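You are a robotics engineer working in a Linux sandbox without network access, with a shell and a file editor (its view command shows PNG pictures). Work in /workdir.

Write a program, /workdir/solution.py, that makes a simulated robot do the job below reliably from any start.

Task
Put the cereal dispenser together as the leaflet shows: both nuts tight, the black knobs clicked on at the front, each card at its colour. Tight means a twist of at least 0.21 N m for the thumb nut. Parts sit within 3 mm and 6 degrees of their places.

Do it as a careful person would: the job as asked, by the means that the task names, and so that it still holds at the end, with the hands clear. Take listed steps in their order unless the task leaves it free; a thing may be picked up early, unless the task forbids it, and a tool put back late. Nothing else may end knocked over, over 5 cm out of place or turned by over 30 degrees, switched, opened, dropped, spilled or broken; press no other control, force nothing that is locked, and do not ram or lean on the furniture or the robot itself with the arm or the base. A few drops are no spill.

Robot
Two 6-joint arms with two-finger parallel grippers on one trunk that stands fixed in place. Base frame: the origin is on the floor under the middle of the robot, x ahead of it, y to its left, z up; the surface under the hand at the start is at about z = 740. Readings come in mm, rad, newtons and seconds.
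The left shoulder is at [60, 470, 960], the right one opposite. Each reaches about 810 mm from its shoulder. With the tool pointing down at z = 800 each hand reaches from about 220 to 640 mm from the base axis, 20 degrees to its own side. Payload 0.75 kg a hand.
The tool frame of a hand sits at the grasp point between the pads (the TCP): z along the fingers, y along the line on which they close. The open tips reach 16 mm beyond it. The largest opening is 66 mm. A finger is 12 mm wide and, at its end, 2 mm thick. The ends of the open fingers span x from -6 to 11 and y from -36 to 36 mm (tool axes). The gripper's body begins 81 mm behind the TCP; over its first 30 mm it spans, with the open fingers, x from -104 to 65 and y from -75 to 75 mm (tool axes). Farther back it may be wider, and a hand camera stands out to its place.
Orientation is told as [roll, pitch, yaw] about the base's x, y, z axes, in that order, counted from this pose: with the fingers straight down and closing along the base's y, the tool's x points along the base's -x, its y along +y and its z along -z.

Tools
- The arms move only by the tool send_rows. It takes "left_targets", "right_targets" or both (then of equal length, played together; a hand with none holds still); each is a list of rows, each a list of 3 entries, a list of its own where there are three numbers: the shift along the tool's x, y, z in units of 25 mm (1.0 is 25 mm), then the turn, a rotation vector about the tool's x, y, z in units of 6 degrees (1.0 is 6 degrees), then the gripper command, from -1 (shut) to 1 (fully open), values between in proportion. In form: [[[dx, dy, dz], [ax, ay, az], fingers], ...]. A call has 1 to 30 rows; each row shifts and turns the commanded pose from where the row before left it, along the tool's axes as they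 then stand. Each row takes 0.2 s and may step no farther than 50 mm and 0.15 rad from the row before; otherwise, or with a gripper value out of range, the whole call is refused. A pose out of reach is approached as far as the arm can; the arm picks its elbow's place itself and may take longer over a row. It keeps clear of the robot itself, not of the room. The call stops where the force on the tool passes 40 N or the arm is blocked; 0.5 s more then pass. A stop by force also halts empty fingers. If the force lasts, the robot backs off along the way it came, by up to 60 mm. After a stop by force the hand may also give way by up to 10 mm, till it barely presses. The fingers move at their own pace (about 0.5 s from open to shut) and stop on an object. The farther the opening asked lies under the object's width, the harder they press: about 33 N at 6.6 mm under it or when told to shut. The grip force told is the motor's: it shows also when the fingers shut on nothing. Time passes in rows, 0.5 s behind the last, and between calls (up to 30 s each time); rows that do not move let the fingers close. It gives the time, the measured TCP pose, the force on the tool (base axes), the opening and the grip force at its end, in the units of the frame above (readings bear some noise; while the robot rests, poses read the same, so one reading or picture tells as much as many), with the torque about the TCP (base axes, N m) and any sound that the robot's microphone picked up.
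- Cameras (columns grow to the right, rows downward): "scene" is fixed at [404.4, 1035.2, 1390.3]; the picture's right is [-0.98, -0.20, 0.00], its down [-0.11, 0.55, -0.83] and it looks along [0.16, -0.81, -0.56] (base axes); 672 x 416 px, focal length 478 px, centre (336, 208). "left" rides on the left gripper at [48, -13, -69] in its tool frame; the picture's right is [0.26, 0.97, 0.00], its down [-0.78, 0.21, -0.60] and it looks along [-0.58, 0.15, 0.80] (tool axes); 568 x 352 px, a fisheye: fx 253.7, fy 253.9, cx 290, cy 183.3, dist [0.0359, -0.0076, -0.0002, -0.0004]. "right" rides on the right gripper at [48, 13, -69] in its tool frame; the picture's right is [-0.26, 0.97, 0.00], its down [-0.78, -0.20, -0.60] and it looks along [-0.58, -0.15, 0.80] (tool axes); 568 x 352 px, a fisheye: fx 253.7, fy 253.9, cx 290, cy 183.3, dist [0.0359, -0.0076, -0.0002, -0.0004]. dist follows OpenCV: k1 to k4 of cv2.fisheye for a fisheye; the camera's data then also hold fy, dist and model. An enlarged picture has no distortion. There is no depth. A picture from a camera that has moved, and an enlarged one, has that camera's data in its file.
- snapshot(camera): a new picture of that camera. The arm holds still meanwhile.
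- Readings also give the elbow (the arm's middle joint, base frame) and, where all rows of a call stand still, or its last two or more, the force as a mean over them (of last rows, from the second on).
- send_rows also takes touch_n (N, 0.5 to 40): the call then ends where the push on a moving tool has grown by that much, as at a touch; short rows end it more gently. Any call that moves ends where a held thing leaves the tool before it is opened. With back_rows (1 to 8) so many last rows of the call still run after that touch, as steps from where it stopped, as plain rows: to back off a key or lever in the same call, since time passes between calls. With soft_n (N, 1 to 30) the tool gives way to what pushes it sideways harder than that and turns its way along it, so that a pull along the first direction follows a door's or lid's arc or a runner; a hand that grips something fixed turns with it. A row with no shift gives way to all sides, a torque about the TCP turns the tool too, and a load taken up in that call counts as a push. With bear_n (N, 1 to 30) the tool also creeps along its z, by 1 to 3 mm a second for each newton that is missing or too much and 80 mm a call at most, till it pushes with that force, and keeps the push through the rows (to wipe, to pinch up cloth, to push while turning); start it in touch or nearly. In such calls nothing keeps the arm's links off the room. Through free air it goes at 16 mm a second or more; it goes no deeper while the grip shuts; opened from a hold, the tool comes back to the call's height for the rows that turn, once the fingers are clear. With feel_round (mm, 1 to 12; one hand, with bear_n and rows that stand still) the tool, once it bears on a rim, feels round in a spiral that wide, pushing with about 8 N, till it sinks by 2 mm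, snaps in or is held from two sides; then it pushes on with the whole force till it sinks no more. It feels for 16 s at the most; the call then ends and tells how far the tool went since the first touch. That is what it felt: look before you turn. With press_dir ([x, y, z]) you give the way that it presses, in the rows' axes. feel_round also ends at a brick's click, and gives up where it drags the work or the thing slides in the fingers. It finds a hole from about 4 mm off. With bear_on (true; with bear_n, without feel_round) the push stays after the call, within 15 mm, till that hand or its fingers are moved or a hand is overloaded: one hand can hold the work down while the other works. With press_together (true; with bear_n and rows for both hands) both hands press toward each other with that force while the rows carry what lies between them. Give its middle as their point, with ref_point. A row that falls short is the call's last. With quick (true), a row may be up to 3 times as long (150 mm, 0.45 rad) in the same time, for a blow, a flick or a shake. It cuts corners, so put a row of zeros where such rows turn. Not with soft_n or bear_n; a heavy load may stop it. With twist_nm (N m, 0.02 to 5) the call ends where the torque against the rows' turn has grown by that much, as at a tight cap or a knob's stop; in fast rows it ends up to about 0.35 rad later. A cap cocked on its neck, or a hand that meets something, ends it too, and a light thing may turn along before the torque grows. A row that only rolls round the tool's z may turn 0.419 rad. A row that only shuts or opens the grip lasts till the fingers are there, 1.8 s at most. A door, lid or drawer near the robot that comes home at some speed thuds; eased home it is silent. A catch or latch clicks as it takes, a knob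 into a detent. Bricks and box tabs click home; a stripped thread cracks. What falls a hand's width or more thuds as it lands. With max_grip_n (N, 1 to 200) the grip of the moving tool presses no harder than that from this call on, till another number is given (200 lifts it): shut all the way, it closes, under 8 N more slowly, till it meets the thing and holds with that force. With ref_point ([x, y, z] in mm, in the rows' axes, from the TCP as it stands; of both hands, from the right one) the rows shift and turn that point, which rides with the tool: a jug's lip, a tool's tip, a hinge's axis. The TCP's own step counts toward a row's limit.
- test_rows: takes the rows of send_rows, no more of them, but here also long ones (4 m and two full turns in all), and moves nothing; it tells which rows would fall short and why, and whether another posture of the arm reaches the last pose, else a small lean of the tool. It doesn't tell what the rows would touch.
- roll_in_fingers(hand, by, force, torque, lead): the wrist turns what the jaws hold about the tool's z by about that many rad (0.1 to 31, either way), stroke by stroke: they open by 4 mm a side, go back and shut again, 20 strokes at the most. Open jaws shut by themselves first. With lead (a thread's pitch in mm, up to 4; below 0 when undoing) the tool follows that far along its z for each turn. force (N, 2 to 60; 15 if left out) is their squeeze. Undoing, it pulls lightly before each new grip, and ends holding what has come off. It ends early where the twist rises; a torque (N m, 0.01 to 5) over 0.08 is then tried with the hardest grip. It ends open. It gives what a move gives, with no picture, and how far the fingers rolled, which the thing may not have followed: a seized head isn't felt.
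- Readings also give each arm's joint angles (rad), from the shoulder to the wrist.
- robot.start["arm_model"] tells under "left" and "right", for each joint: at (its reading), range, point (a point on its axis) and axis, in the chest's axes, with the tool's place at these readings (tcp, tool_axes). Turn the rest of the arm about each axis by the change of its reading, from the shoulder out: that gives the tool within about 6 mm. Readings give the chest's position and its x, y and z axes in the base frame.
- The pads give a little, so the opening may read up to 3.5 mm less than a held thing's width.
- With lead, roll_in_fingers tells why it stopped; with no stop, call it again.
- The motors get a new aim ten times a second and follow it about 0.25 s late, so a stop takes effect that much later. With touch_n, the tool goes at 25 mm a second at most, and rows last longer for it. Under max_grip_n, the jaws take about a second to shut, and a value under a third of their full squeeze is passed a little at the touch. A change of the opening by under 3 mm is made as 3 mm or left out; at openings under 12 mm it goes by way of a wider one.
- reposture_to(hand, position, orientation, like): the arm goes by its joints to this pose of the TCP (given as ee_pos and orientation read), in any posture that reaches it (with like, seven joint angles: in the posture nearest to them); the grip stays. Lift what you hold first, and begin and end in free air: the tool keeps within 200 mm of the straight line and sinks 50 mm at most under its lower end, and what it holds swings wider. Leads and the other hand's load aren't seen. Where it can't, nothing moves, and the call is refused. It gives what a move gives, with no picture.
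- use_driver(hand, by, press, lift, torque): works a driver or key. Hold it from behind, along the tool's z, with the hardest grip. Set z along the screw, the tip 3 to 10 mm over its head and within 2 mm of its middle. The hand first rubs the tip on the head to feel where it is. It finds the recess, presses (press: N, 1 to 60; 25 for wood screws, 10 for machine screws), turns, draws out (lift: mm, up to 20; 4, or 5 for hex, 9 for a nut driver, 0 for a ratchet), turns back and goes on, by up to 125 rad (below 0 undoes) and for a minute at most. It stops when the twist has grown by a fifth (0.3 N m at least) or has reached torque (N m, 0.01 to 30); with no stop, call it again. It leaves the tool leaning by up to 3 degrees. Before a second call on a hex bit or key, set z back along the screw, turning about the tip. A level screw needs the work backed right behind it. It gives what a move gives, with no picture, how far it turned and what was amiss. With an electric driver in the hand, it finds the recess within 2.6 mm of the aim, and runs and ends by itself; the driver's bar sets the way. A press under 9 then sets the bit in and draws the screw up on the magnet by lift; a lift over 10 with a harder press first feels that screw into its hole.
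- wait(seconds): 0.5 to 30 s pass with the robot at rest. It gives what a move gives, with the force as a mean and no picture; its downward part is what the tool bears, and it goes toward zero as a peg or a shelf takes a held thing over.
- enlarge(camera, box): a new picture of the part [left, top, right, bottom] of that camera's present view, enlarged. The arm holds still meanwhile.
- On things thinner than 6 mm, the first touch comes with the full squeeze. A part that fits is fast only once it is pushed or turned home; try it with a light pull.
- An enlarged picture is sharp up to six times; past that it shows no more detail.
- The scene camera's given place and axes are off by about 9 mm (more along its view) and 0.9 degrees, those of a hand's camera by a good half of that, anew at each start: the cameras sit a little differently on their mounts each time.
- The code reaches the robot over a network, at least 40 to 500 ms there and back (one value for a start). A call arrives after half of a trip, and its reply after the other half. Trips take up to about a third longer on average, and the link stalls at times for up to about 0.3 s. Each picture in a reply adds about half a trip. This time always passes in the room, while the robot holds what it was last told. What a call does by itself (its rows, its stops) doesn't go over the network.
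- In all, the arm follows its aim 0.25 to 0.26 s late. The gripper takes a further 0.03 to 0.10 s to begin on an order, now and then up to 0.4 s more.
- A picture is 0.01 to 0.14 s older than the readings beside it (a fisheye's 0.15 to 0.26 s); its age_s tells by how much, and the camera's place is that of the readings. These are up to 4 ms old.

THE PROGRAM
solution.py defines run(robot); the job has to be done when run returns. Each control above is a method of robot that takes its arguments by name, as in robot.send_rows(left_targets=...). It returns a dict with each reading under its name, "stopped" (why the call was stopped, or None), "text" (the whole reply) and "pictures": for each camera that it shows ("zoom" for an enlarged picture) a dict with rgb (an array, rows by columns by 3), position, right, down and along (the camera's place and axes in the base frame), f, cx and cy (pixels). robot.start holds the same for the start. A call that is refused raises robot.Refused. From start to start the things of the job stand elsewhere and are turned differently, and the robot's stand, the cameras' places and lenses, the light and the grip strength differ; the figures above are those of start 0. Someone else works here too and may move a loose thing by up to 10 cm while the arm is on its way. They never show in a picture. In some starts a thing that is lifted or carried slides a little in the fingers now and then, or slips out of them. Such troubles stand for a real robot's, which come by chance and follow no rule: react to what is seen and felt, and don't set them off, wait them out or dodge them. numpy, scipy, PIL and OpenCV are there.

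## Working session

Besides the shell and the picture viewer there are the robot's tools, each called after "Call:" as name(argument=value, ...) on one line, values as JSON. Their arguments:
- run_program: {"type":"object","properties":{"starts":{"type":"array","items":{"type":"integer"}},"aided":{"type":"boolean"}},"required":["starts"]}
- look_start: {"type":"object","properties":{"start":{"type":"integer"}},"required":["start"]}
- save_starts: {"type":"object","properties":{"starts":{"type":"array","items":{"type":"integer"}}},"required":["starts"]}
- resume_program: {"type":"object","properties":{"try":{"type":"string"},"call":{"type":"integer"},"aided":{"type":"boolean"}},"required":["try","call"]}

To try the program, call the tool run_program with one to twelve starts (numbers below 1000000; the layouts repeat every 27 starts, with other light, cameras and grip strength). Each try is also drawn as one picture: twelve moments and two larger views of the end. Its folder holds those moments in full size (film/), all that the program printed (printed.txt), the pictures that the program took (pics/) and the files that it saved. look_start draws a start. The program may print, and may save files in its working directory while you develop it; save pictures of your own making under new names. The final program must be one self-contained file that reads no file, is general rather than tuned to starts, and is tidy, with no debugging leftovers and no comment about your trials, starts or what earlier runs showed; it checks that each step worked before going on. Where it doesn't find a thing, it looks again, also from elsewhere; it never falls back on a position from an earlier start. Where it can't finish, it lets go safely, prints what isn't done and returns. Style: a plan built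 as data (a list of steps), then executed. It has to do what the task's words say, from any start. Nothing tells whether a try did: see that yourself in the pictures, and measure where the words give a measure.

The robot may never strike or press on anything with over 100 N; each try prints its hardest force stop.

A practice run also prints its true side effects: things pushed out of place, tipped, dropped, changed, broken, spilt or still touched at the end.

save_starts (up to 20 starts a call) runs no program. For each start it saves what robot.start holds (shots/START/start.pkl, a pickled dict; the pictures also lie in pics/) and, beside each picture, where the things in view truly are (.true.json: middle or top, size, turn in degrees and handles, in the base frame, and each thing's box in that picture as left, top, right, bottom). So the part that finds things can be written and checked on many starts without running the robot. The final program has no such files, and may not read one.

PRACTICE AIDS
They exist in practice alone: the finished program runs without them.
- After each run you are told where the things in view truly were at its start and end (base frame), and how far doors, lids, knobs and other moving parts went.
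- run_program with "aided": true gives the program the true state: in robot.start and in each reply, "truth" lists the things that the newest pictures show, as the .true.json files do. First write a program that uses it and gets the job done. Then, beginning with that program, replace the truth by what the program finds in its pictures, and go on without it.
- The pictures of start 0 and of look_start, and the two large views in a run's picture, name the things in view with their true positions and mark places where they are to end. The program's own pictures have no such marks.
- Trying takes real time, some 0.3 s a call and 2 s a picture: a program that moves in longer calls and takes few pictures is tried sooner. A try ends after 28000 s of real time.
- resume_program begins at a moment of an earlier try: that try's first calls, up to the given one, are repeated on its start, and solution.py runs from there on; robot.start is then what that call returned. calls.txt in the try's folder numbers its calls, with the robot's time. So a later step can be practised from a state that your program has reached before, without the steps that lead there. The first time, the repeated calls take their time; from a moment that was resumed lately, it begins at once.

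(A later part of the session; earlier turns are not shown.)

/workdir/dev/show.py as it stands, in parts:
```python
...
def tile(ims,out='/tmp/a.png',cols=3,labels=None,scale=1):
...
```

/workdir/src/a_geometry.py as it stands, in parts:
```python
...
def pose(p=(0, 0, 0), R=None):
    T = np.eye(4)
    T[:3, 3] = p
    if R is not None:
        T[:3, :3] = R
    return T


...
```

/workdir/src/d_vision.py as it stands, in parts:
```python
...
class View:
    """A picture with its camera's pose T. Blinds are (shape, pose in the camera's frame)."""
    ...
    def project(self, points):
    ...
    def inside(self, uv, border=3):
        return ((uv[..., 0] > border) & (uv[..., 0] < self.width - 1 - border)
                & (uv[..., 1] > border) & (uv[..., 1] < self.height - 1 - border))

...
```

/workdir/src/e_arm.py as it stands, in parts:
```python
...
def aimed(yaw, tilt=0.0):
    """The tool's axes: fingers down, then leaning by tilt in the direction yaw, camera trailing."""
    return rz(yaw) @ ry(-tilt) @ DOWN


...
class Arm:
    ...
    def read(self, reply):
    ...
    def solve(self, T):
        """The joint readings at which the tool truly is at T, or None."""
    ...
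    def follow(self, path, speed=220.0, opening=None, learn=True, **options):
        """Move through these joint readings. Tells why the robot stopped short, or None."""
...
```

```bash
cd /workdir; cat src/e_arm.py; cat dev/lib.py dev/show.py dev/lay.py
```

```text
# ------------------------------------------------------------------------------------------------
# One arm: its kinematics with calibrated errors, its hand's shape, and moves that allow for friction.
# ------------------------------------------------------------------------------------------------

DOWN = np.diag([-1.0, 1.0, -1.0])
UPPER_ARM, FOREARM, WRIST = np.array([59.55, 0.0, 300.0]), 300.0, 199.7
LOWEST = np.array([-2.0, -1.6, 0.5, -2.95, 0.22, -2.95])
HIGHEST = np.array([2.0, 1.17, 2.95, 2.95, 2.13, 2.95])
WIDE = 66.0
# Standard deviations of the errors in the joints' zeros, the shoulder's pose and the tool's pose.
ARM_DOUBT = np.r_[np.array([1, 1, 1, 3.5, 3.5, 3.5]) * DEG, [2.0] * 3, [0.3 * DEG] * 3, [1.0] * 3, [0.25 * DEG] * 3]


def aimed(yaw, tilt=0.0):
    """The tool's axes: fingers down, then leaning by tilt in the direction yaw, camera trailing."""
    return rz(yaw) @ ry(-tilt) @ DOWN


def finger_point(side, width, x, z, out=0.0):
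    return np.array([x, side * (width / 2 + 0.3 + 0.0962 * (16 - z) + out), z])


def finger_shape(width, eye):
    """The straight edges of both fingers that the hand's camera sees, in the tool's frame."""
    s = Shape(clear=True)
    for k in (-1, 1):
        at = functools.partial(finger_point, k, width)
        s.line(at(7.5, 16, 1.4), at(18.3, -39.6, 20.5))
        s.line(at(7.5, 16), at(18.3, -39.6))
        s.sides([at(7.5, 16), at(-2.5, 16), at(1.15, -2), at(1.15, -2)],
                [at(-2.5, 16), at(-27.3, -53.6), at(-17.1, -53.6), at(9.8, -45.6)])
    return s


@functools.lru_cache(None)
def hand_shape(width, sign, whole=True):
    """The solids of the fingers and, if whole, of the hand's body and cameras, in the tool's frame."""
    s = Shape()
    for k in (-1, 1):
        tip, waist, root = (16, -2.5, 7.5, 1.6), (-40, -22.5, 18.4, 21), (-81, -30, 24, 22)
        for rings in ((tip, waist), (waist, (-50, -26, 27, 22), root)):
            s.solid([finger_point(k, width, x, z, out) for z, *xs, thick in rings for x in xs for out in (0, thick)])
    if whole:
        s.block(-25, 25, -78, 78, -112, -81)
        s.block(-32, 32, -32, 32, -225, -112)
        s.block(-104, -30, -24, 24, -150, -81)
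        s.block(34, 66, 13 * sign - 17, 13 * sign + 17, -125, -64)
    return s


class Arm:
    def __init__(self, robot, side):
        self.robot, self.side = robot, side
        self.sign = 1 if side == "right" else -1
        self.shoulder = np.array([60.0, -470.0 * self.sign, 960.0])
        self.errors = np.zeros(18)
        self.held = None
        self.read(robot.start)
        self.opening = min(WIDE, self.width)
        self.told_mount = inv(self.reading) @ View(robot.start["pictures"][side]).told
        self.mount = self.told_mount
        self.forget_aim()

    def read(self, reply):
        roll, pitch, yaw = reply[f"{self.side}_orientation"]
        self.reading = pose(reply[f"{self.side}_ee_pos"], rz(yaw) @ ry(pitch) @ rx(roll) @ DOWN)
        self.q = np.delete(np.array(reply[f"{self.side}_joint angles"], float), 2)
        self.width = reply[f"{self.side}_gripper_width"]
        self.squeeze = reply[f"{self.side}_grasp_force"]
        self.force = np.array(reply[f"{self.side}_ft_force"])
        self.reply = reply
        return reply

    def forget_aim(self):
        """After a call that set the commanded pose by itself, go on from the measured one."""
        self.command, self.aim = self.reading, self.q
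        self.way, self.edges = np.zeros(6), np.zeros((2, 6))

    def links(self, q):
        """The frames at the shoulder, elbow, wrist and tool, and the six axes, without errors."""
        turn = rz(self.sign * q[0])
        elbow = self.shoulder + turn @ ry(q[1]) @ UPPER_ARM
        fore = turn @ ry(q[1] + q[2])
        wrist = elbow + fore[:, 2] * FOREARM
        rolled = fore @ rz(self.sign * q[3])
        R = rolled @ ry(q[4]) @ rz(self.sign * q[5])
        axes = [self.sign * UP, turn[:, 1], turn[:, 1], self.sign * fore[:, 2], rolled[:, 1], self.sign * R[:, 2]]
        return pose(wrist + R[:, 2] * WRIST, R), [self.shoulder, self.shoulder, elbow, wrist, wrist, wrist], axes

    def ends(self):
        """The errors of the shoulder's and the tool's pose as rigid motions."""
        return motion(self.errors[6:12], self.shoulder), motion(self.errors[12:], np.zeros(3))

    def tool(self, q=None):
        """Where the tool truly is at these joint readings."""
        base, tip = self.ends()
        return base @ self.links((self.q if q is None else q) + self.errors[:6])[0] @ tip

    def slopes(self, q, pivot):
        """How the tool moves about the pivot with each of the 18 errors; the first six are the joints."""
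        T, points, axes = self.links(q + self.errors[:6])
        joints = np.vstack([np.cross(axes, pivot - np.array(points)).T, np.array(axes).T])
        return np.hstack([joints, carry(pose(self.shoulder), pivot), carry(T, pivot)])

    def solve(self, T):
        """The joint readings at which the tool truly is at T, or None."""
        base, tip = self.ends()
        T = inv(base) @ T @ inv(tip)
        x, y, z = T[:3, 3] - T[:3, 2] * WRIST - self.shoulder
        upper, crook = norm(UPPER_ARM), math.atan2(UPPER_ARM[0], UPPER_ARM[2])
        c = (x * x + y * y + z * z - upper ** 2 - FOREARM ** 2) / (2 * upper * FOREARM)
        if abs(c) >= 1:
            return None
        bend, turn = math.acos(c), math.atan2(y, x)
        lean = math.atan2(math.hypot(x, y), z) - math.atan2(FOREARM * math.sin(bend), upper + FOREARM * c)
        M = (rz(turn) @ ry(lean + bend)).T @ T[:3, :3]
        q = np.array([self.sign * turn, lean - crook, bend + crook, self.sign * math.atan2(M[1, 2], M[0, 2]),
                      math.acos(min(1, max(-1, M[2, 2]))), self.sign * math.atan2(M[2, 1], -M[2, 0])])
        q -= self.errors[:6]
        return q if np.all(q >= LOWEST) and np.all(q <= HIGHEST) else None

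    def line(self, q, T, step=12.0):
        """Joint readings along the straight line from the tool's pose at q to T, or None."""
        start = self.tool(q)
        length, turn = apart(start, T)
        count = max(1, math.ceil(max(length, 120 * turn) / step))
        path = [q] + [self.solve(blend(start, T, k / count)) for k in range(1, count + 1)]
        if any(p is None for p in path) or np.abs(np.diff(path, axis=0)).max() > 0.6:
            return None
        return path[1:]

    def lead(self, q, way):
        """How far each joint's command has to lead it while it moves that way."""
        out = norm((self.links(q)[1][3] - self.shoulder)[:2])
        band = np.array([0.003, 0.004 + 3.4e-5 * out, 0.009, 0.004, 0.005, 0.003])
        learnt = np.where(way > 0, self.edges[1], np.where(way < 0, self.edges[0], self.edges.mean(0)))
        return np.array([0, -5.3e-5 * out, -0.004, 0, 0, 0]) + way * band + learnt

    def rows(self, aims, opening):
        """Rows that take the commanded pose through these joint aims."""
        rows = []
        for aim in aims:
            start, end = self.command, self.links(aim)[0]
            length, turn = apart(start, end)
            count = max(1, math.ceil(max(length / 49, turn / 0.148)))
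            for k in range(1, count + 1):
                T = blend(start, end, k / count)
                D = inv(self.command) @ T
                rows.append([list(D[:3, 3] / 25), list(rotvec(D[:3, :3]) / (6 * DEG)), opening / 33 - 1])
                self.command = T
        self.aim, self.opening = aims[-1], opening
        return rows

    def send(self, rows, **options):
        for first in range(0, len(rows), 30):
            reply = self.read(self.robot.send_rows(**{f"{self.side}_targets": rows[first:first + 30]}, **options))
            if reply["stopped"]:
                self.forget_aim()
                return reply["stopped"]
        return None

    def paced(self, path, speed):
        """The path in rows of 0.2 s at this speed (mm/s), with a gentle start and end."""
        path = np.array([self.q] + list(path))
        fine = np.vstack([np.linspace(a, b, 2 + int(np.abs(b - a).max() / 0.05))[1:] for a, b in zip(path, path[1:])])
        fine = np.vstack([path[:1], fine])
        poses = [self.links(q)[0] for q in fine]
        steps = [max(length, 330 * turn) + 1e-9 for length, turn in map(apart, poses, poses[1:])]
        along = np.r_[0, np.cumsum(np.maximum(steps, 220 * np.abs(np.diff(fine, axis=0)).max(1)))]
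        marks, left, step = [], along[-1], min(3.0, speed / 5)
        while left > 0:
            marks.append(left)
            left -= min(step, max(12.0, left / 2))
            step = min(2.2 * step, speed / 5)
        return [np.array([np.interp(m, along, joint) for joint in fine.T]) for m in marks[::-1]]

    def follow(self, path, speed=220.0, opening=None, learn=True, **options):
        """Move through these joint readings. Tells why the robot stopped short, or None."""
        start, last, aims = self.q, self.q.copy(), []
        for q in self.paced(path, speed):
            moves = np.abs(q - last) > 0.0009
            self.way = np.where(moves, np.sign(q - last), self.way)
            last = np.where(moves, q, last)
            aims.append(q + self.lead(q, self.way))
        stopped = self.send(self.rows(aims, self.opening if opening is None else opening), **options)
        if learn and not stopped:
            miss = np.clip(path[-1] - self.q, -0.02, 0.02)
            far = np.abs(self.q - start).max() > 0.12
            for row, way in enumerate((-1, 1)):
                self.edges[row] += miss * np.where(self.way == way, 0.75, 0.6 if far else 0.2)
        return stopped

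    def settle(self, T, tolerance=1.0, point=(0, 0, 16), tries=5):
        """Correct the last move till the point (tool axes) is where it would be with the tool at T."""
        q = self.solve(T)
        for left in range(tries, -1, -1):
            now = self.tool()
            miss = apply(now, point) - apply(T, point)
            miss = max(norm(miss[:2]), abs(miss[2]) / 2.5, 60 * apart(now, T)[1])
            if miss < tolerance or not left or q is None or self.follow([q], 60):
                return miss

    def grip(self, opening, **options):
        self.send(self.rows([self.aim], opening), **options)
        return self.width

    def rest(self, seconds=0.5):
        return self.read(self.robot.wait(seconds=seconds))

    def restate(self):
        """Tell the robot anew where the hand, free in the air, is to be, so that the command is known."""
        self.forget_aim()
        angles = list(Rotation.from_matrix(self.reading[:3, :3] @ DOWN).as_euler("xyz"))
        self.read(self.robot.reposture_to(hand=self.side, position=list(self.reading[:3, 3]), orientation=angles,
                                          like=list(np.insert(self.q, 2, 0.0))))
import os,glob,sys,pickle,time,json
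os.environ['OPENBLAS_NUM_THREADS']='1'
for _f in sorted(glob.glob('/workdir/src/[a-z]_*.py')):
    exec(compile(open(_f).read(),_f,'exec'))
from show import tile
np.set_printoptions(precision=2,suppress=True,linewidth=160)
def overlay(view,bodies,others=(),col=(0,255,0),im=None,most=2500,up=1):
    if im is None: im=cv2.resize(view.rgb,None,fx=up,fy=up,interpolation=cv2.INTER_CUBIC) if up>1 else view.rgb.copy()
    p,_=view.edge_points(bodies,others,most)
    if len(p):
        for u in np.rint((view.project(p)+.5)*up-.5).astype(int):
            if 0<=u[1]<im.shape[0] and 0<=u[0]<im.shape[1]: im[u[1],u[0]]=col
    return im
import numpy as np, cv2
def tile(ims,out='/tmp/a.png',cols=3,labels=None,scale=1):
    ims=[cv2.resize(i,None,fx=scale,fy=scale,interpolation=cv2.INTER_AREA if scale<1 else cv2.INTER_CUBIC) if scale!=1 else i for i in ims]
    h=max(i.shape[0] for i in ims);w=max(i.shape[1] for i in ims);rows=(len(ims)+cols-1)//cols
    m=np.zeros((h*rows,w*cols,3),np.uint8)
    for k,i in enumerate(ims):
        if i.ndim==2: i=np.dstack([i]*3)
        y,x=k//cols*h,k%cols*w; m[y:y+i.shape[0],x:x+i.shape[1]]=i
        if labels: cv2.putText(m,str(labels[k]),(x+4,y+16),0,0.5,(0,0,0),3); cv2.putText(m,str(labels[k]),(x+4,y+16),0,0.5,(255,255,0),1)
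    cv2.imwrite(out,m[:,:,::-1])
import json,pickle,numpy as np,cv2,os
def layout(s):
    th={}
    for ss in (s,s+27,s+54):
      if os.path.exists(f'/workdir/shots/{ss}'):
        for c in('scene','left','right'):
            for t in json.load(open(f'/workdir/shots/{ss}/pics/000_{c}.true.json'))['things']:
                th[(t['name'],tuple(t['centre']))]=t
    return list(th.values())
if __name__=='__main__':
  ims=[]
  for s in range(27):
    im=np.full((280,480,3),255,np.uint8)
    P=lambda x,y:(int(240-y*0.38),int(280-(x-180)*0.38))
    for t in layout(s):
        c=np.array(t['centre'][:2]);a=np.radians(t['yaw']);u=np.array([np.cos(a),np.sin(a)]);v=np.array([-u[1],u[0]])
        sx,sy,sz=t['size']
        if t['tilt']>45: sy=sz
        pts=[P(*(c+i*u*sx/2+j*v*sy/2)) for i,j in((1,1),(1,-1),(-1,-1),(-1,1))]
        col={'cereal stand':(0,0,0),'paddle wheel':(0,0,255),'cereal hopper':(255,128,0),'hopper lid':(80,80,80),'wheel knob':(255,0,255),'name card':(0,180,180),'cereal chute':(0,160,0)}.get(t['name'],(0,100,200))
        cv2.polylines(im,[np.array(pts)],True,col,1)
        if t['name'] in('cereal stand','cereal chute','paddle wheel'): cv2.line(im,P(*c),P(*(c-v*sy*0.7)),col,2)
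    cv2.putText(im,f'{s} n={len(layout(s))}',(5,20),0,0.6,(0,0,0))
    for sg in(1,-1):
        cv2.circle(im,P(60,470*sg),int(650*.38),(200,200,200))
    cv2.rectangle(im,(0,0),(479,279),(0,0,0))
    ims.append(im)
  ims.append(ims[0]*0)
  cv2.imwrite('/tmp/a.png',np.vstack([np.hstack(ims[i*4:i*4+4]) for i in range(7)]))
  import collections
  S=collections.defaultdict(set)
  for s in range(27):
    for t in layout(s): S[t['name']].add((tuple(t['size']),t['tilt'],tuple(t['foot_top_z'])))
  for k,v in S.items(): print(k,v)
```

```bash
cd /workdir; ls runs start0/pics; python dev/lay.py; cat dev/calib2.py dev/fing4.py
```

```text
runs:
003_start0
004_start0
005_start12
005_start16
005_start2
005_start25
006_start25
007_start12
007_start25
007_start52
008_start14
008_start8
009_start12
009_start16
009_start25
010_start12
010_start16
011_start12

start0/pics:
000_left.json
000_left.png
000_right.json
000_right.png
000_scene.json
000_scene.png
cereal stand {((286.0, 130.0, 133.0), 0, (740.0, 873.0))}
crumb pan {((200.0, 56.0, 18.0), 0, (740.0, 758.0))}
bridge board {((282.0, 59.0, 12.0), 0, (740.0, 752.0))}
cereal chute {((58.0, 58.0, 84.0), 0, (740.0, 824.0))}
paddle wheel {((45.0, 40.0, 81.0), 90, (740.0, 780.0))}
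cereal hopper {((96.0, 96.0, 98.0), 0, (740.0, 838.0))}
hopper lid {((100.0, 100.0, 32.0), 0, (740.0, 772.0))}
name card {((56.0, 4.0, 42.0), 0, (745.0, 787.0))}
thumb nut {((29.0, 29.0, 15.0), 0, (740.0, 755.0))}
wheel knob {((33.0, 33.0, 22.0), 0, (740.0, 762.0))}
from lib import *
import base
from scipy.optimize import least_squares
out=pickle.load(open('calib.pkl','rb'))
def grav(side,q):
    def U(q):
        T=base.fk(side,q); w=T[:3,3]-T[:3,2]*base.HAND; e=base.shoulder(side)+base.rz(base.SGN[side]*q[0])@base.ry(q[1])@[60,0,300]
        return 9.81e-3*(1.0*(e[2]*.8)+.9*(e[2]+w[2])/2+1.0*(w[2]+T[2,2]*90))
    return np.array([(U(q+1e-4*e)-U(q))/1e-4 for e in np.eye(6)])
for run,OO in out.items():
  for side in('left','right'):
    O=[o for o in OO if o['side']==side]
    for o in O:
        o['g']=grav(side,o['q']); 
        q=base.ik(side,o['T']); o['qq']=q if q is not None else o['q']; o['lag']=base.ik(side,o['cmd'])-o['qq']
    def res(x,use):
        x=x*use; r=[]
        for o in O:
            q=o['qq']+x[:6]*DEG+x[18:24]*o['g']*DEG+x[24:30]*np.tanh(o['lag']/.004)*DEG
            T=motion(np.r_[x[12:15],x[15:18]*DEG],base.shoulder(side))@base.fk(side,q)@inv(o['T'])@o['told']@pose(x[6:9],rot(x[9:12]*DEG))
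            W=o['cam']@inv(T); t=twist_of(W,o['T'][:3,3]); r+=list(t[:3]/.5)+list(t[3:]/DEG/.1)
        return np.r_[r,x/np.array([3]*6+[4]*3+[.5]*3+[2]*3+[.3]*3+[1]*6+[.5]*6)]
    for name,idx in(('off+mount+base',range(18)),('+grav',range(24)),('+lash',range(30))):
        use=np.zeros(30); use[list(idx)]=1
        s=least_squares(res,np.zeros(30),args=(use,)); r=s.fun[:-30].reshape(-1,6)
        print(run,side,name,'rms mm',r[:,:3].std(0)*.5,'deg',r[:,3:].std(0)*.1)
    x=s.x; print('   off',x[:6],'mount',x[6:12],'base',x[12:18],'\n   grav',x[18:24],'lash',x[24:])
    print('   lag rms',np.array([o['lag'] for o in O]).std(0)/DEG, 'mean',np.array([o['lag'] for o in O]).mean(0)/DEG)
from measure import *
def segs(p,w):
    out=[]
    for k in(-1,1):
        P=lambda x,z,t=0:np.array([x,k*(w/2+p['y0']+p['sl']*(p['zt']-z)/50+t),z])
        A,B,C=P(p['Ax'],p['zt']),P(p['Bx'],p['zt']+p['dz']),P(p['Cx'],p['Cz'])
        out+=[(A,B),(A,P(p['ax'],-36)),(B,P(p['bx'],-50)),(C,P(p['cx'],-50)),(C,P(p['dx'],-42)),(P(p['Ax'],p['zt'],p['t0']),P(p['ax'],-36,p['t1']))]
    return np.array(out)
p=dict(y0=0,sl=4.6,zt=11.5,dz=0,Ax=10.5,Bx=.8,Cx=4.2,Cz=-6.6,ax=19,bx=-19,cx=-8.5,dx=12,t0=1.2,t1=14)
def shape(p,w,eye):
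    s=Shape(); S=segs(p,w)
    for i,(a,b) in enumerate(S):
        k=-1 if i<6 else 1
        if i%6==5 or i%6==1 or (k*(a[1]-eye[1])>-2): s.line(a,b)
    s.block(0,1,0,1,-500,-499); return s
groups=[]
for run in('008_start14','008_start8','007_start12','007_start25'):
    L,_=pickle.load(open(f'/workdir/runs/{run}/log.pkl','rb'))
    for side in('left','right'):
        g=[]
        for l in L:
            if l['tag']=='fingers' and l['side']==side and l['width']>30:
                v=View(l['pic']); v.T=inv(l['T'])@v.told; g.append((v,l['width']))
        if g: groups.append([g,np.eye(4),run+side])
c=np.zeros(3)
for G_ in groups:
    v,w=G_[0][0]; best=None
    for k in range(8):
        T=pose(np.random.default_rng(k).normal(size=3)*3*(k>0))
        r=fit([v],[(shape(p,w,v.T[:3,3]),T)],c,spread(v.T,5,.6,c))
        if best is None or r.match>best[0]: best=(r.match,r.move@T)
    G_[1]=best[1]; print(G_[2],len(G_[0]),round(best[0],2),twist_of(best[1],c))
keys=list(p)
for it in range(12):
    n=len(keys); H=np.eye(n+6*len(groups))*1e-3; g=np.zeros(len(H)); ms=[]
    for gi,G_ in enumerate(groups):
        T=G_[1]; idx=np.r_[np.arange(n),n+6*gi+np.arange(6)]
        pr=np.r_[[1/25]*3,[1/(.5*DEG)**2]*3]; H[idx[n:],idx[n:]]+=pr; g[idx[n:]]-=pr*twist_of(T,G_[0][0][0].T[:3,3])*[0,0,0,1,1,1]+pr*twist_of(T,c)*[1,1,1,0,0,0]
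        for v,w in G_[0]:
            S=segs(p,w); dS=[(segs({**p,k:p[k]+.01},w)-S)/.01 for k in keys]
            e=np.repeat(np.arange(12),[6,25,25,25,25,25]*2); fr=np.concatenate([(np.arange(m)+.5)/m for m in[6,25,25,25,25,25]*2])[:,None]
            P=apply(T,S[e,0]*(1-fr)+S[e,1]*fr); uv,nn,J=v.gauge(P,S[e,1]-S[e,0],c)
            Jp=np.array([((x[e,0]*(1-fr)+x[e,1]*fr)*J[:,:3]).sum(1) for x in dS]).T
            off,st=v.crossings(uv,nn,24,0); px=norm(J[:,:3],axis=1); wd=np.hypot(.7,px*max(.1,1.0*.7**it))
            wt=(st*np.exp(-.5*(off/wd[:,None])**2))**2; tot=wt.sum(1); pull=(wt*off).sum(1)/(tot+1e-9); wt=tot/(tot+.05)/np.hypot(.7,.1*px)**2*.2*v.inside(uv)
            A=np.c_[Jp,J]; H[np.ix_(idx,idx)]+=(A.T*wt)@A; g[idx]+=(A.T*wt)@pull; ms.append(tot[v.inside(uv)].mean())
    d=np.linalg.solve(H,g)
    for k,x in zip(keys,d): p[k]+=x
    for gi,G_ in enumerate(groups): G_[1]=motion(d[n+6*gi:n+6*gi+6],c)@G_[1]
print({k:round(float(x),2) for k,x in p.items()},np.mean(ms))
for G_ in groups: t=twist_of(G_[1],c); print(G_[2],t[:3],t[3:]/DEG)
ims=[overlay(v,[(shape(p,w,v.T[:3,3]),G_[1])],im=(255*(v.rgb/255.)**.5).astype(np.uint8),most=400) for G_ in groups[:3] for v,w in G_[0][1:4:2]]
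tile(ims,'/tmp/a.png',3)
res=[]
for s in range(40):
    st=pickle.load(open(f'/workdir/shots/{s}/start.pkl','rb'))
    for side in('left','right'):
        a=st[side+'_orientation']; Tt=pose(st[side+'_ee_pos'],rz(a[2])@ry(a[1])@rx(a[0])@np.diag([-1,1,-1]))
        v=View(st['pictures'][side]); v.T=inv(Tt)@v.told; best=None
        for k in range(4):
            T=pose(np.random.default_rng(k).normal(size=3)*3*(k>0))
            r=fit([v],[(shape(p,st[side+'_gripper_width'],v.T[:3,3]),T)],c,spread(v.T,5,.5,c))
            if best is None or r.match>best[0]: best=(r.match,r.move@T)
        res.append(np.r_[twist_of(best[1],c)*np.r_[1,1,1,[1/DEG]*3],best[0]])
res=np.array(res); print(np.median(res[::2],0),np.median(res[1::2],0),res.std(0),np.percentile(res[:,6],[0,10,50]),np.abs(res-np.median(res,0)).max(0))
```

View /tmp/a.png

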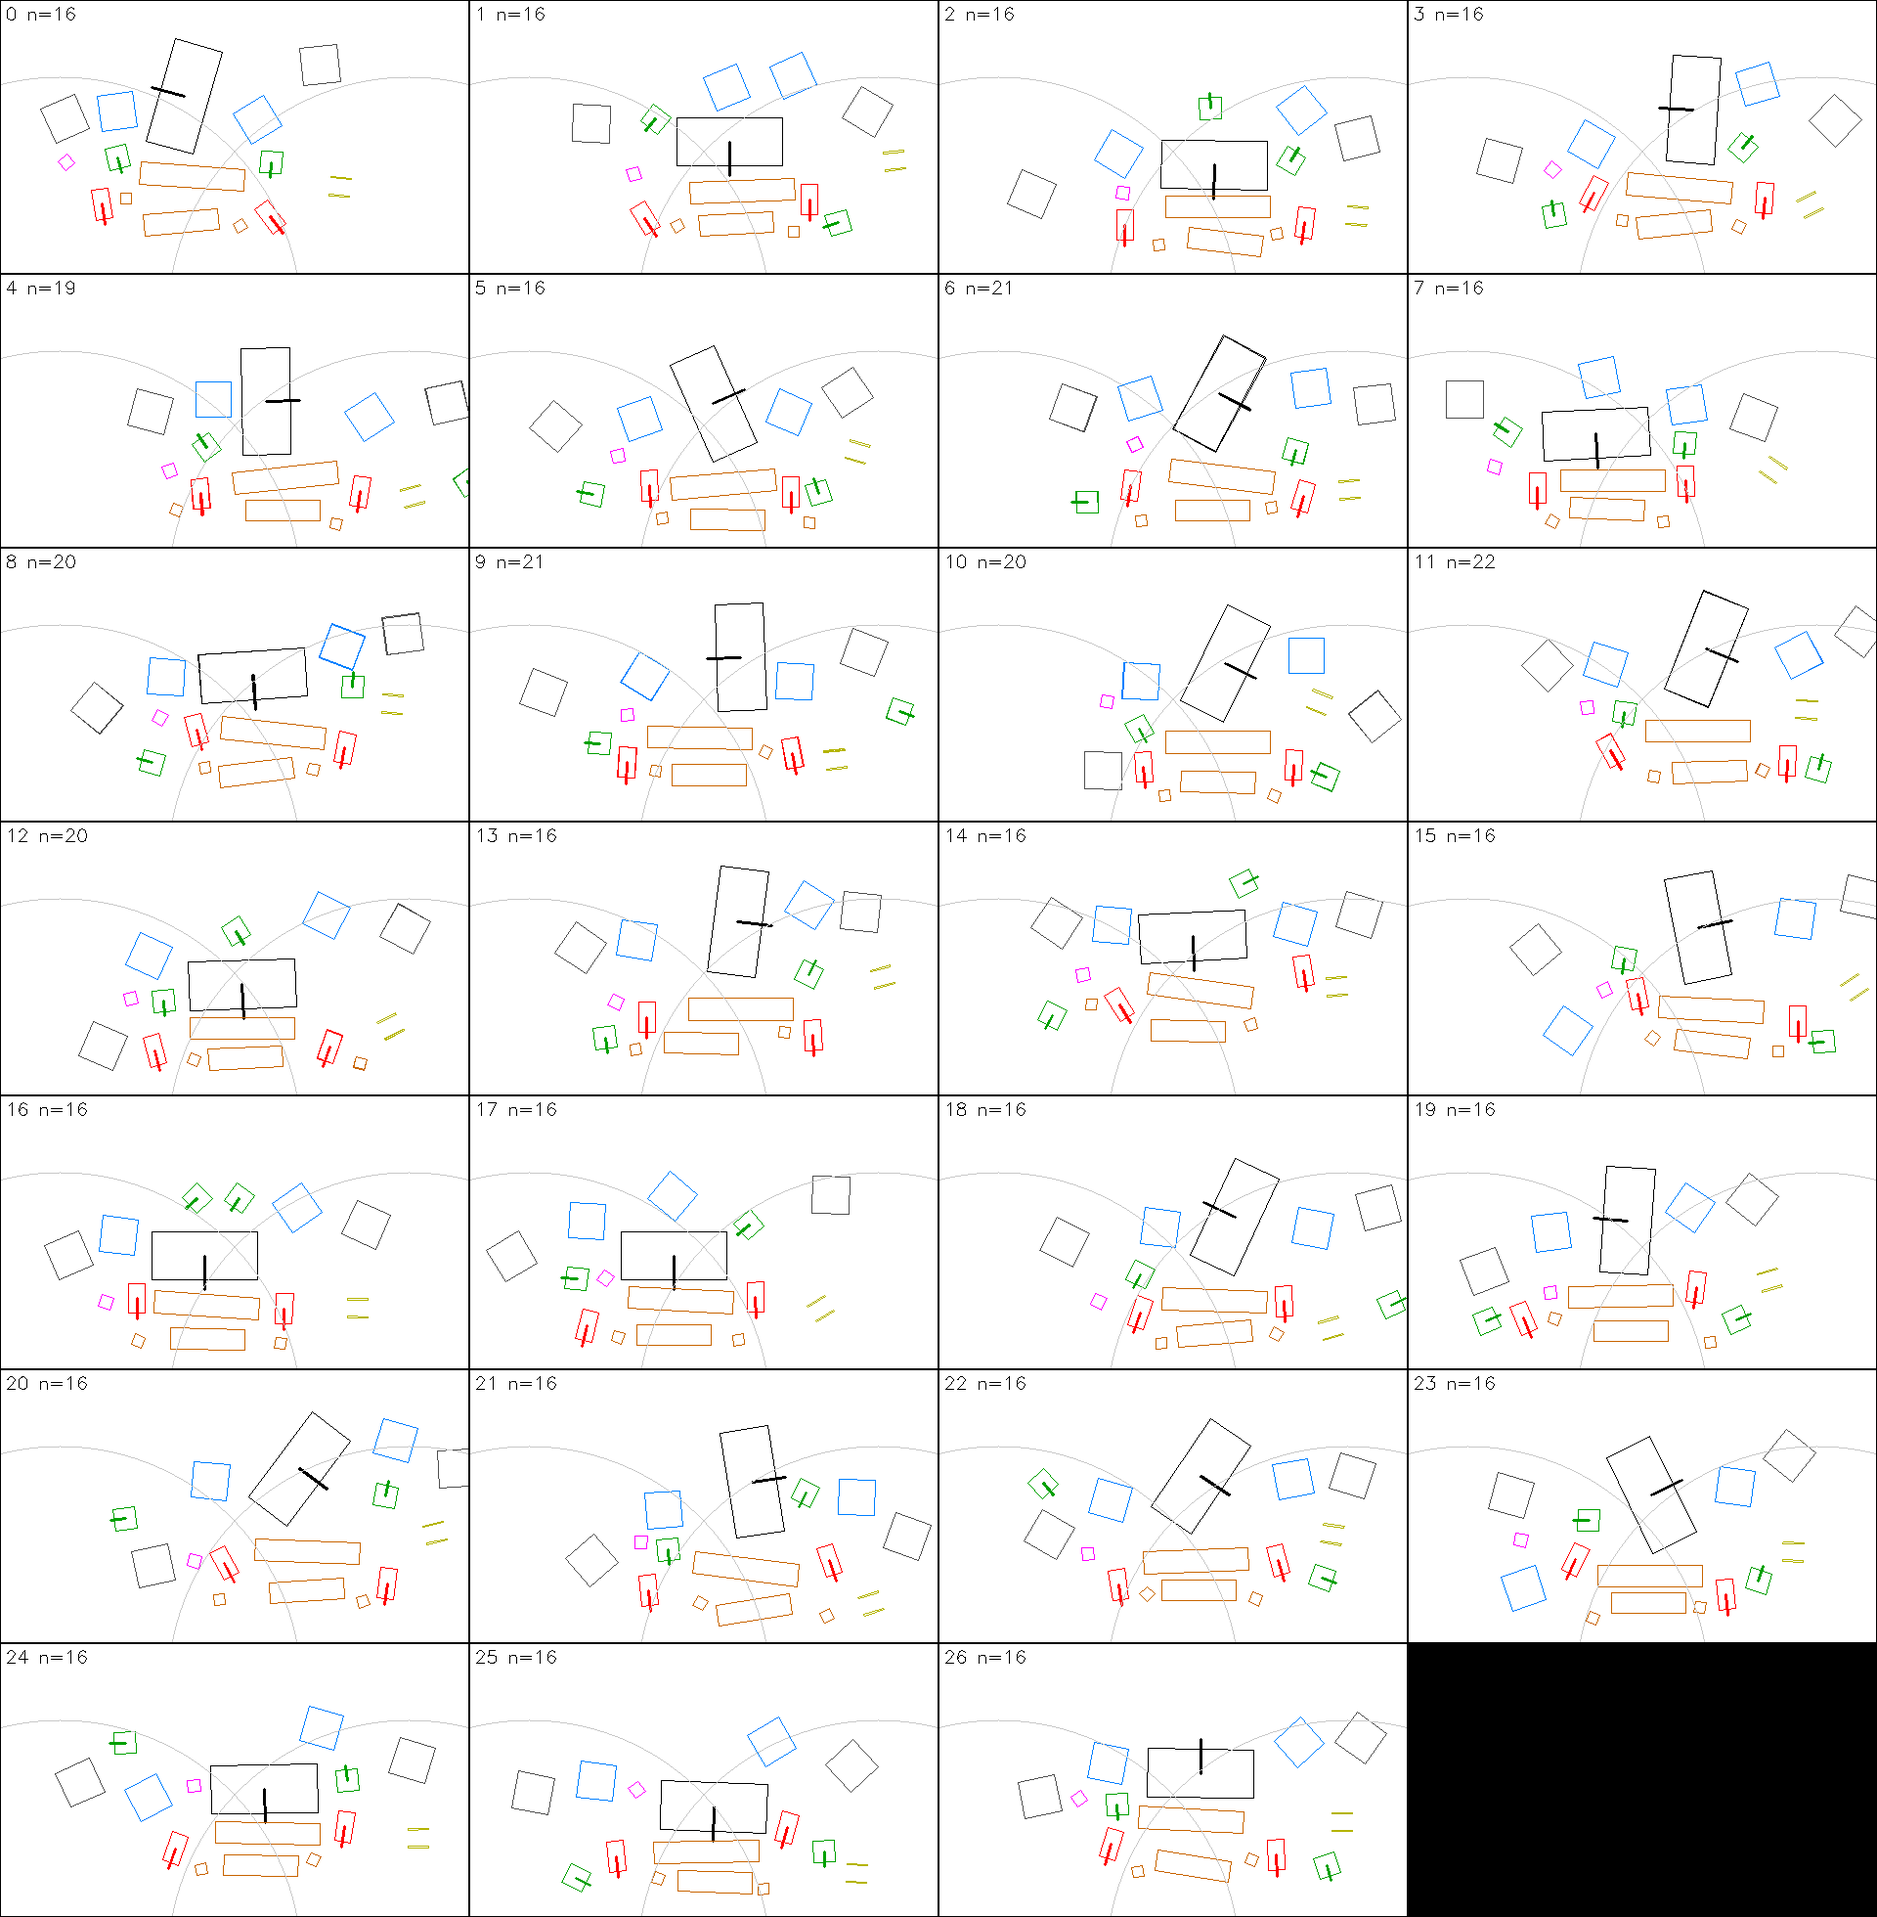

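View /workdir/start0/pics/000_scene.png

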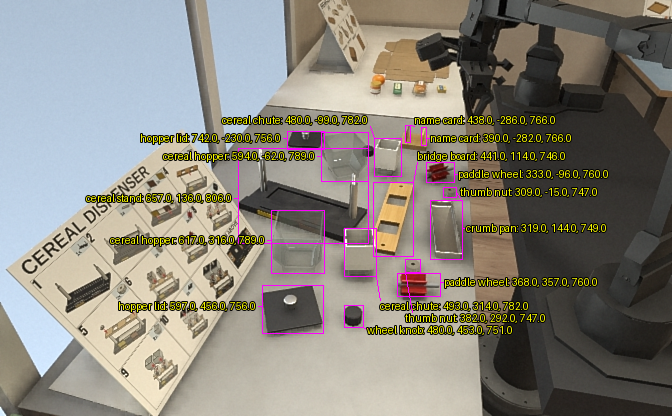

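```bash
cd /workdir/dev; python -c "
from lib import *
ims=[pickle.load(open(f'/workdir/shots/{s}/start.pkl','rb'))['pictures']['scene']['rgb'] for s in range(27)]
tile(ims,'/tmp/a.png',5,list(range(27)),0.56)
for s in (0,27,1,28,2,29):
    p=pickle.load(open(f'/workdir/shots/{s}/start.pkl','rb'))['pictures']['scene']; print(s,p['position'],p['f'])
"
```

```text
0 [ 404.4 1035.2 1390.3] 477.7
27 [ 249.9  468.2 1843. ] 503.2
1 [-290.9 -712.4 1761.8] 571.5
28 [   0.7 -127.1 2151.4] 571.5
2 [ 179.5   11.5 1898.2] 554.9
29 [-477.6 1099.4 1905.4] 571.5
```

View /tmp/a.png

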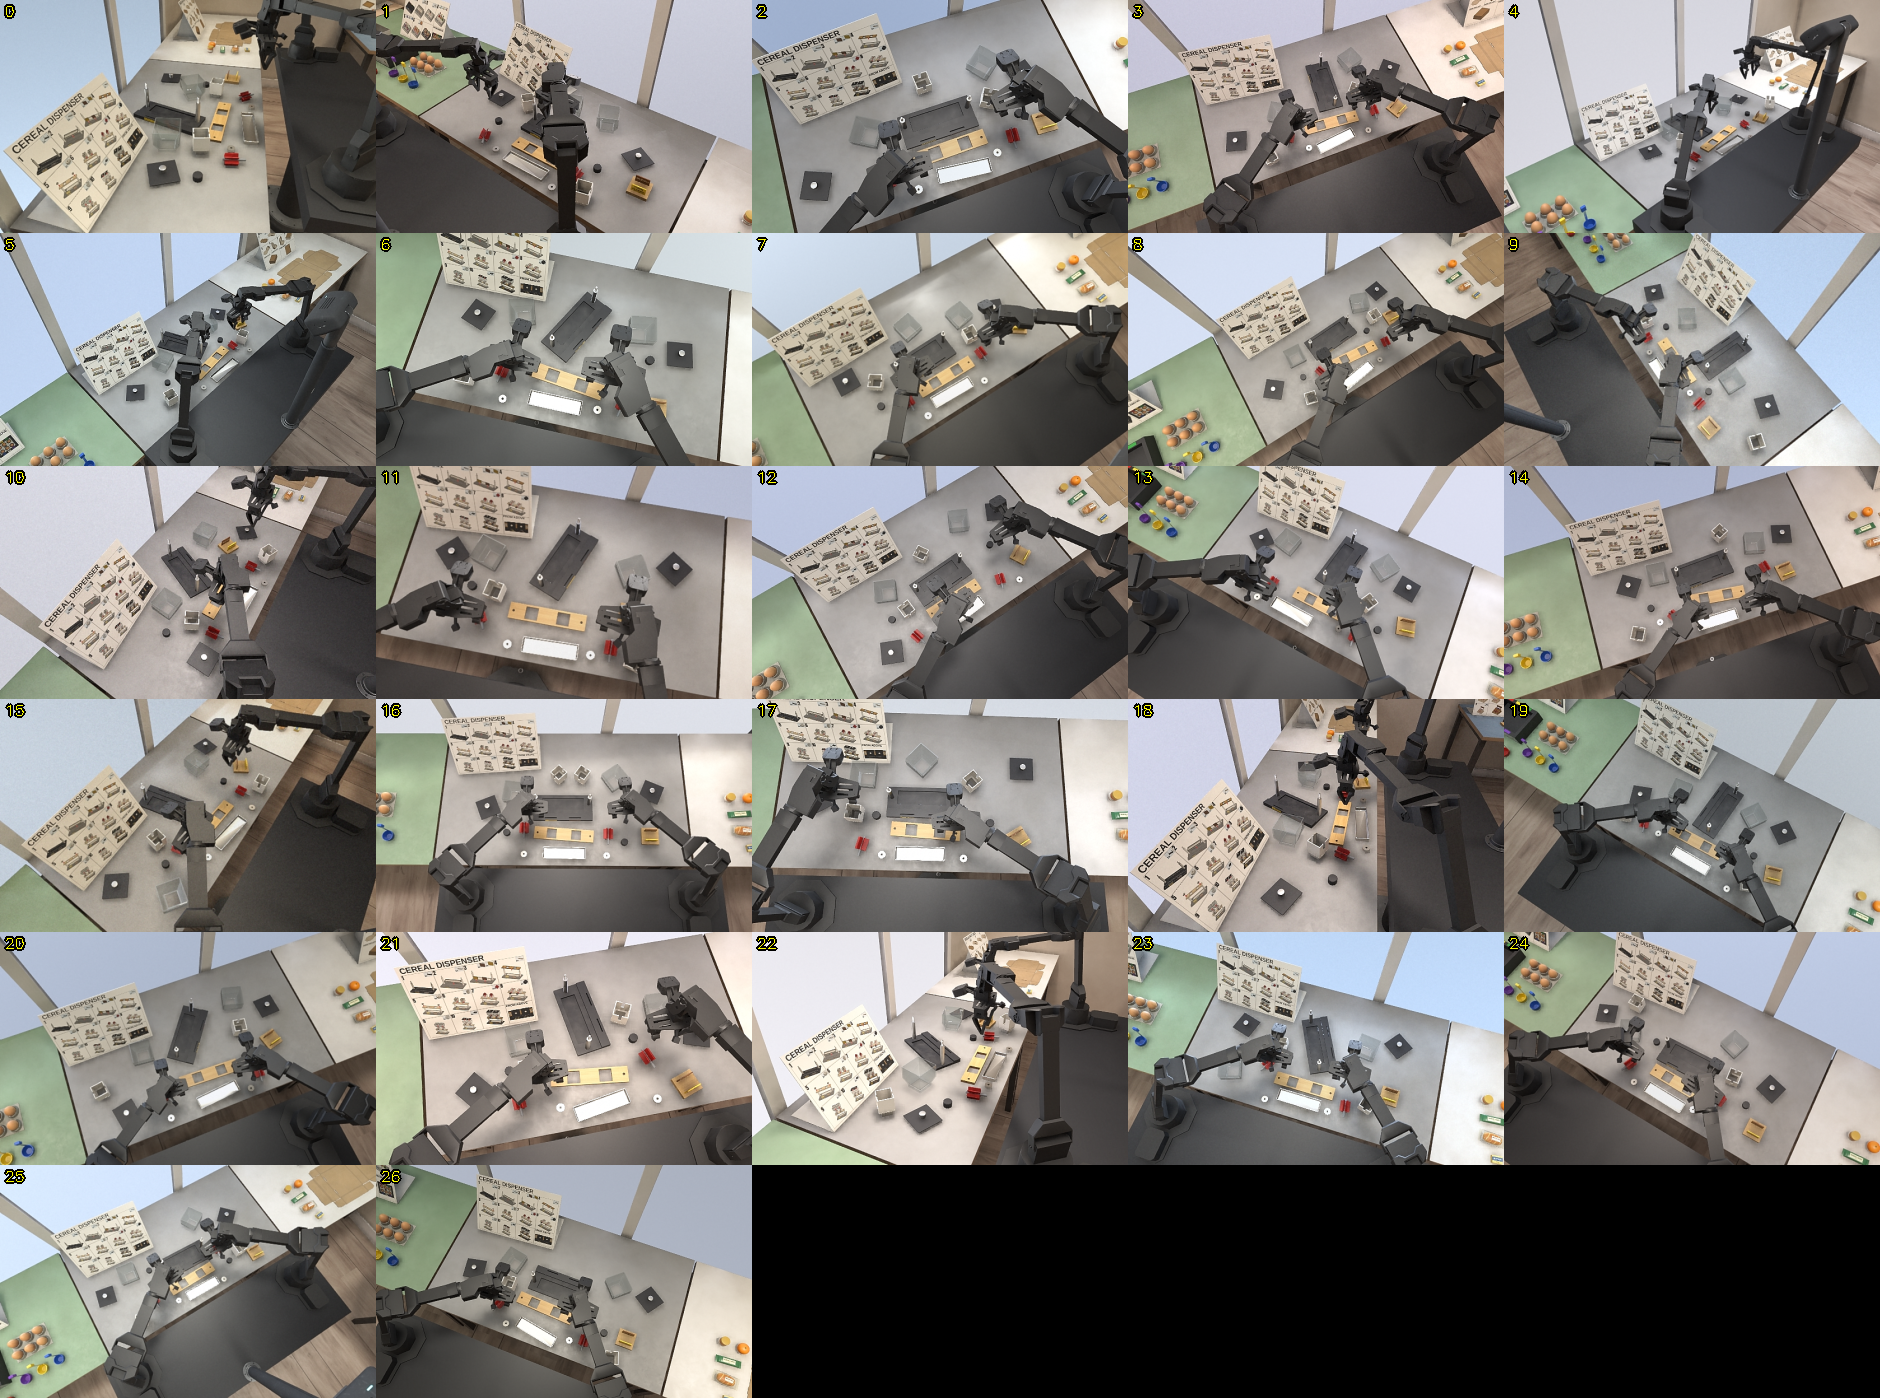

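```bash
cd /workdir; cat > solution.py <<'EOF'
import sys
sys.path.insert(0,'/workdir/dev')
from lib import *
LOOKS=[(270,150,0,0,0),(330,330,-50,0,-15),(420,130,70,10,0),(470,260,-25,25,20),(470,300,-125,5,0),(300,400,-10,-15,15),(300,470,0,0,0)]
def run(robot):
    arms=[Arm(robot,s) for s in('left','right')]
    log=[]; t0=time.time()
    def goto(a,T,op=None):
        q=a.solve(T); assert q is not None,T
        st=a.follow([q],300,op)
        if st: print('stopped',st)
    def rec(tag,a,pic):
        pic=dict(pic); pic['rgb']=cv2.imencode('.png',pic['rgb'])[1]
        log.append(dict(tag=tag,side=a and a.side,pic=pic,q={b.side:b.q for b in arms},width={b.side:b.width for b in arms}))
    for a in arms: goto(a,pose((300,-470*a.sign,1050),aimed(0)))
    p=robot.start['pictures']['scene']; v=View(p)
    g=np.array([(x,y,z) for x in np.arange(190,861,30) for y in np.arange(-660,661,30) for z in (740,840)],float)
    uv=v.project(g); uv=uv[v.inside(uv,0)]
    w,h=(252,156)
    lo=np.floor(uv.min(0)); n=np.ceil((uv.max(0)-lo)/[w,h]).astype(int)
    for i in range(n[0]):
        for j in range(n[1]):
            l,t=min(lo[0]+i*w,672-w),min(lo[1]+j*h,416-h)
            if ((uv>[lo[0]+i*w,lo[1]+j*h])&(uv<[l+w,t+h])).all(1).any():
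                rec(('tile',l,t),None,robot.enlarge(camera='scene',box=[int(l),int(t),int(l+w),int(t+h)])['pictures']['zoom'])
    rec('scene',None,robot.snapshot(camera='scene')['pictures']['scene'])
    for a in arms:
        s=-a.sign
        for k,(x,y,yaw,tilt,roll) in enumerate(LOOKS):
            goto(a,pose((x,y*s,1030),aimed(yaw*s*DEG,tilt*DEG)@rx(roll*s*DEG)),24 if k==6 else 66)
            rec('look',a,robot.snapshot(camera=a.side)['pictures'][a.side])
            if k in(0,6): rec('fingers',a,robot.enlarge(camera=a.side,box=[170,90,410,330])['pictures']['zoom'])
    st={k:v for k,v in robot.start.items()}
    pickle.dump((log,st),open('log.pkl','wb'))
    print('wall',time.time()-t0,'sim',arms[1].reply['time'],len(log))
EOF
cd dev; python -c "
from lib import *
import importlib.util
src=open('/workdir/solution.py').read(); exec(src)
class R: start=pickle.load(open('/workdir/shots/0/start.pkl','rb'))
for side in ('left','right'):
  a=Arm(R,side); s=-a.sign
  for x,y,yaw,tilt,roll in LOOKS: print(a.solve(pose((x,y*s,1030),aimed(yaw*s*DEG,tilt*DEG)@rx(roll*s*DEG))))
"
```

```text
[ 0.99  0.08  1.57 -0.    1.49  0.99]
[ 0.64 -0.22  1.94 -0.26  1.37 -0.18]
[ 0.82  0.58  0.83 -0.16  1.81  2.01]
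[ 0.3   0.1   1.65  0.47  1.06 -0.37]
[ 0.36  0.31  1.26  0.08  1.6  -1.83]
[ 0.09 -0.18  1.92  0.24  1.68 -0.05]
[-0.   -0.39  2.06 -0.    1.47 -0.  ]
[0.99 0.08 1.57 0.   1.49 0.99]
[ 0.64 -0.22  1.94 -0.26  1.37 -0.18]
[ 0.82  0.58  0.83 -0.16  1.81  2.01]
[ 0.3   0.1   1.65  0.47  1.06 -0.37]
[ 0.36  0.31  1.26  0.08  1.6  -1.83]
[ 0.09 -0.18  1.92  0.24  1.68 -0.05]
[ 0.   -0.39  2.06  0.    1.47  0.  ]
```

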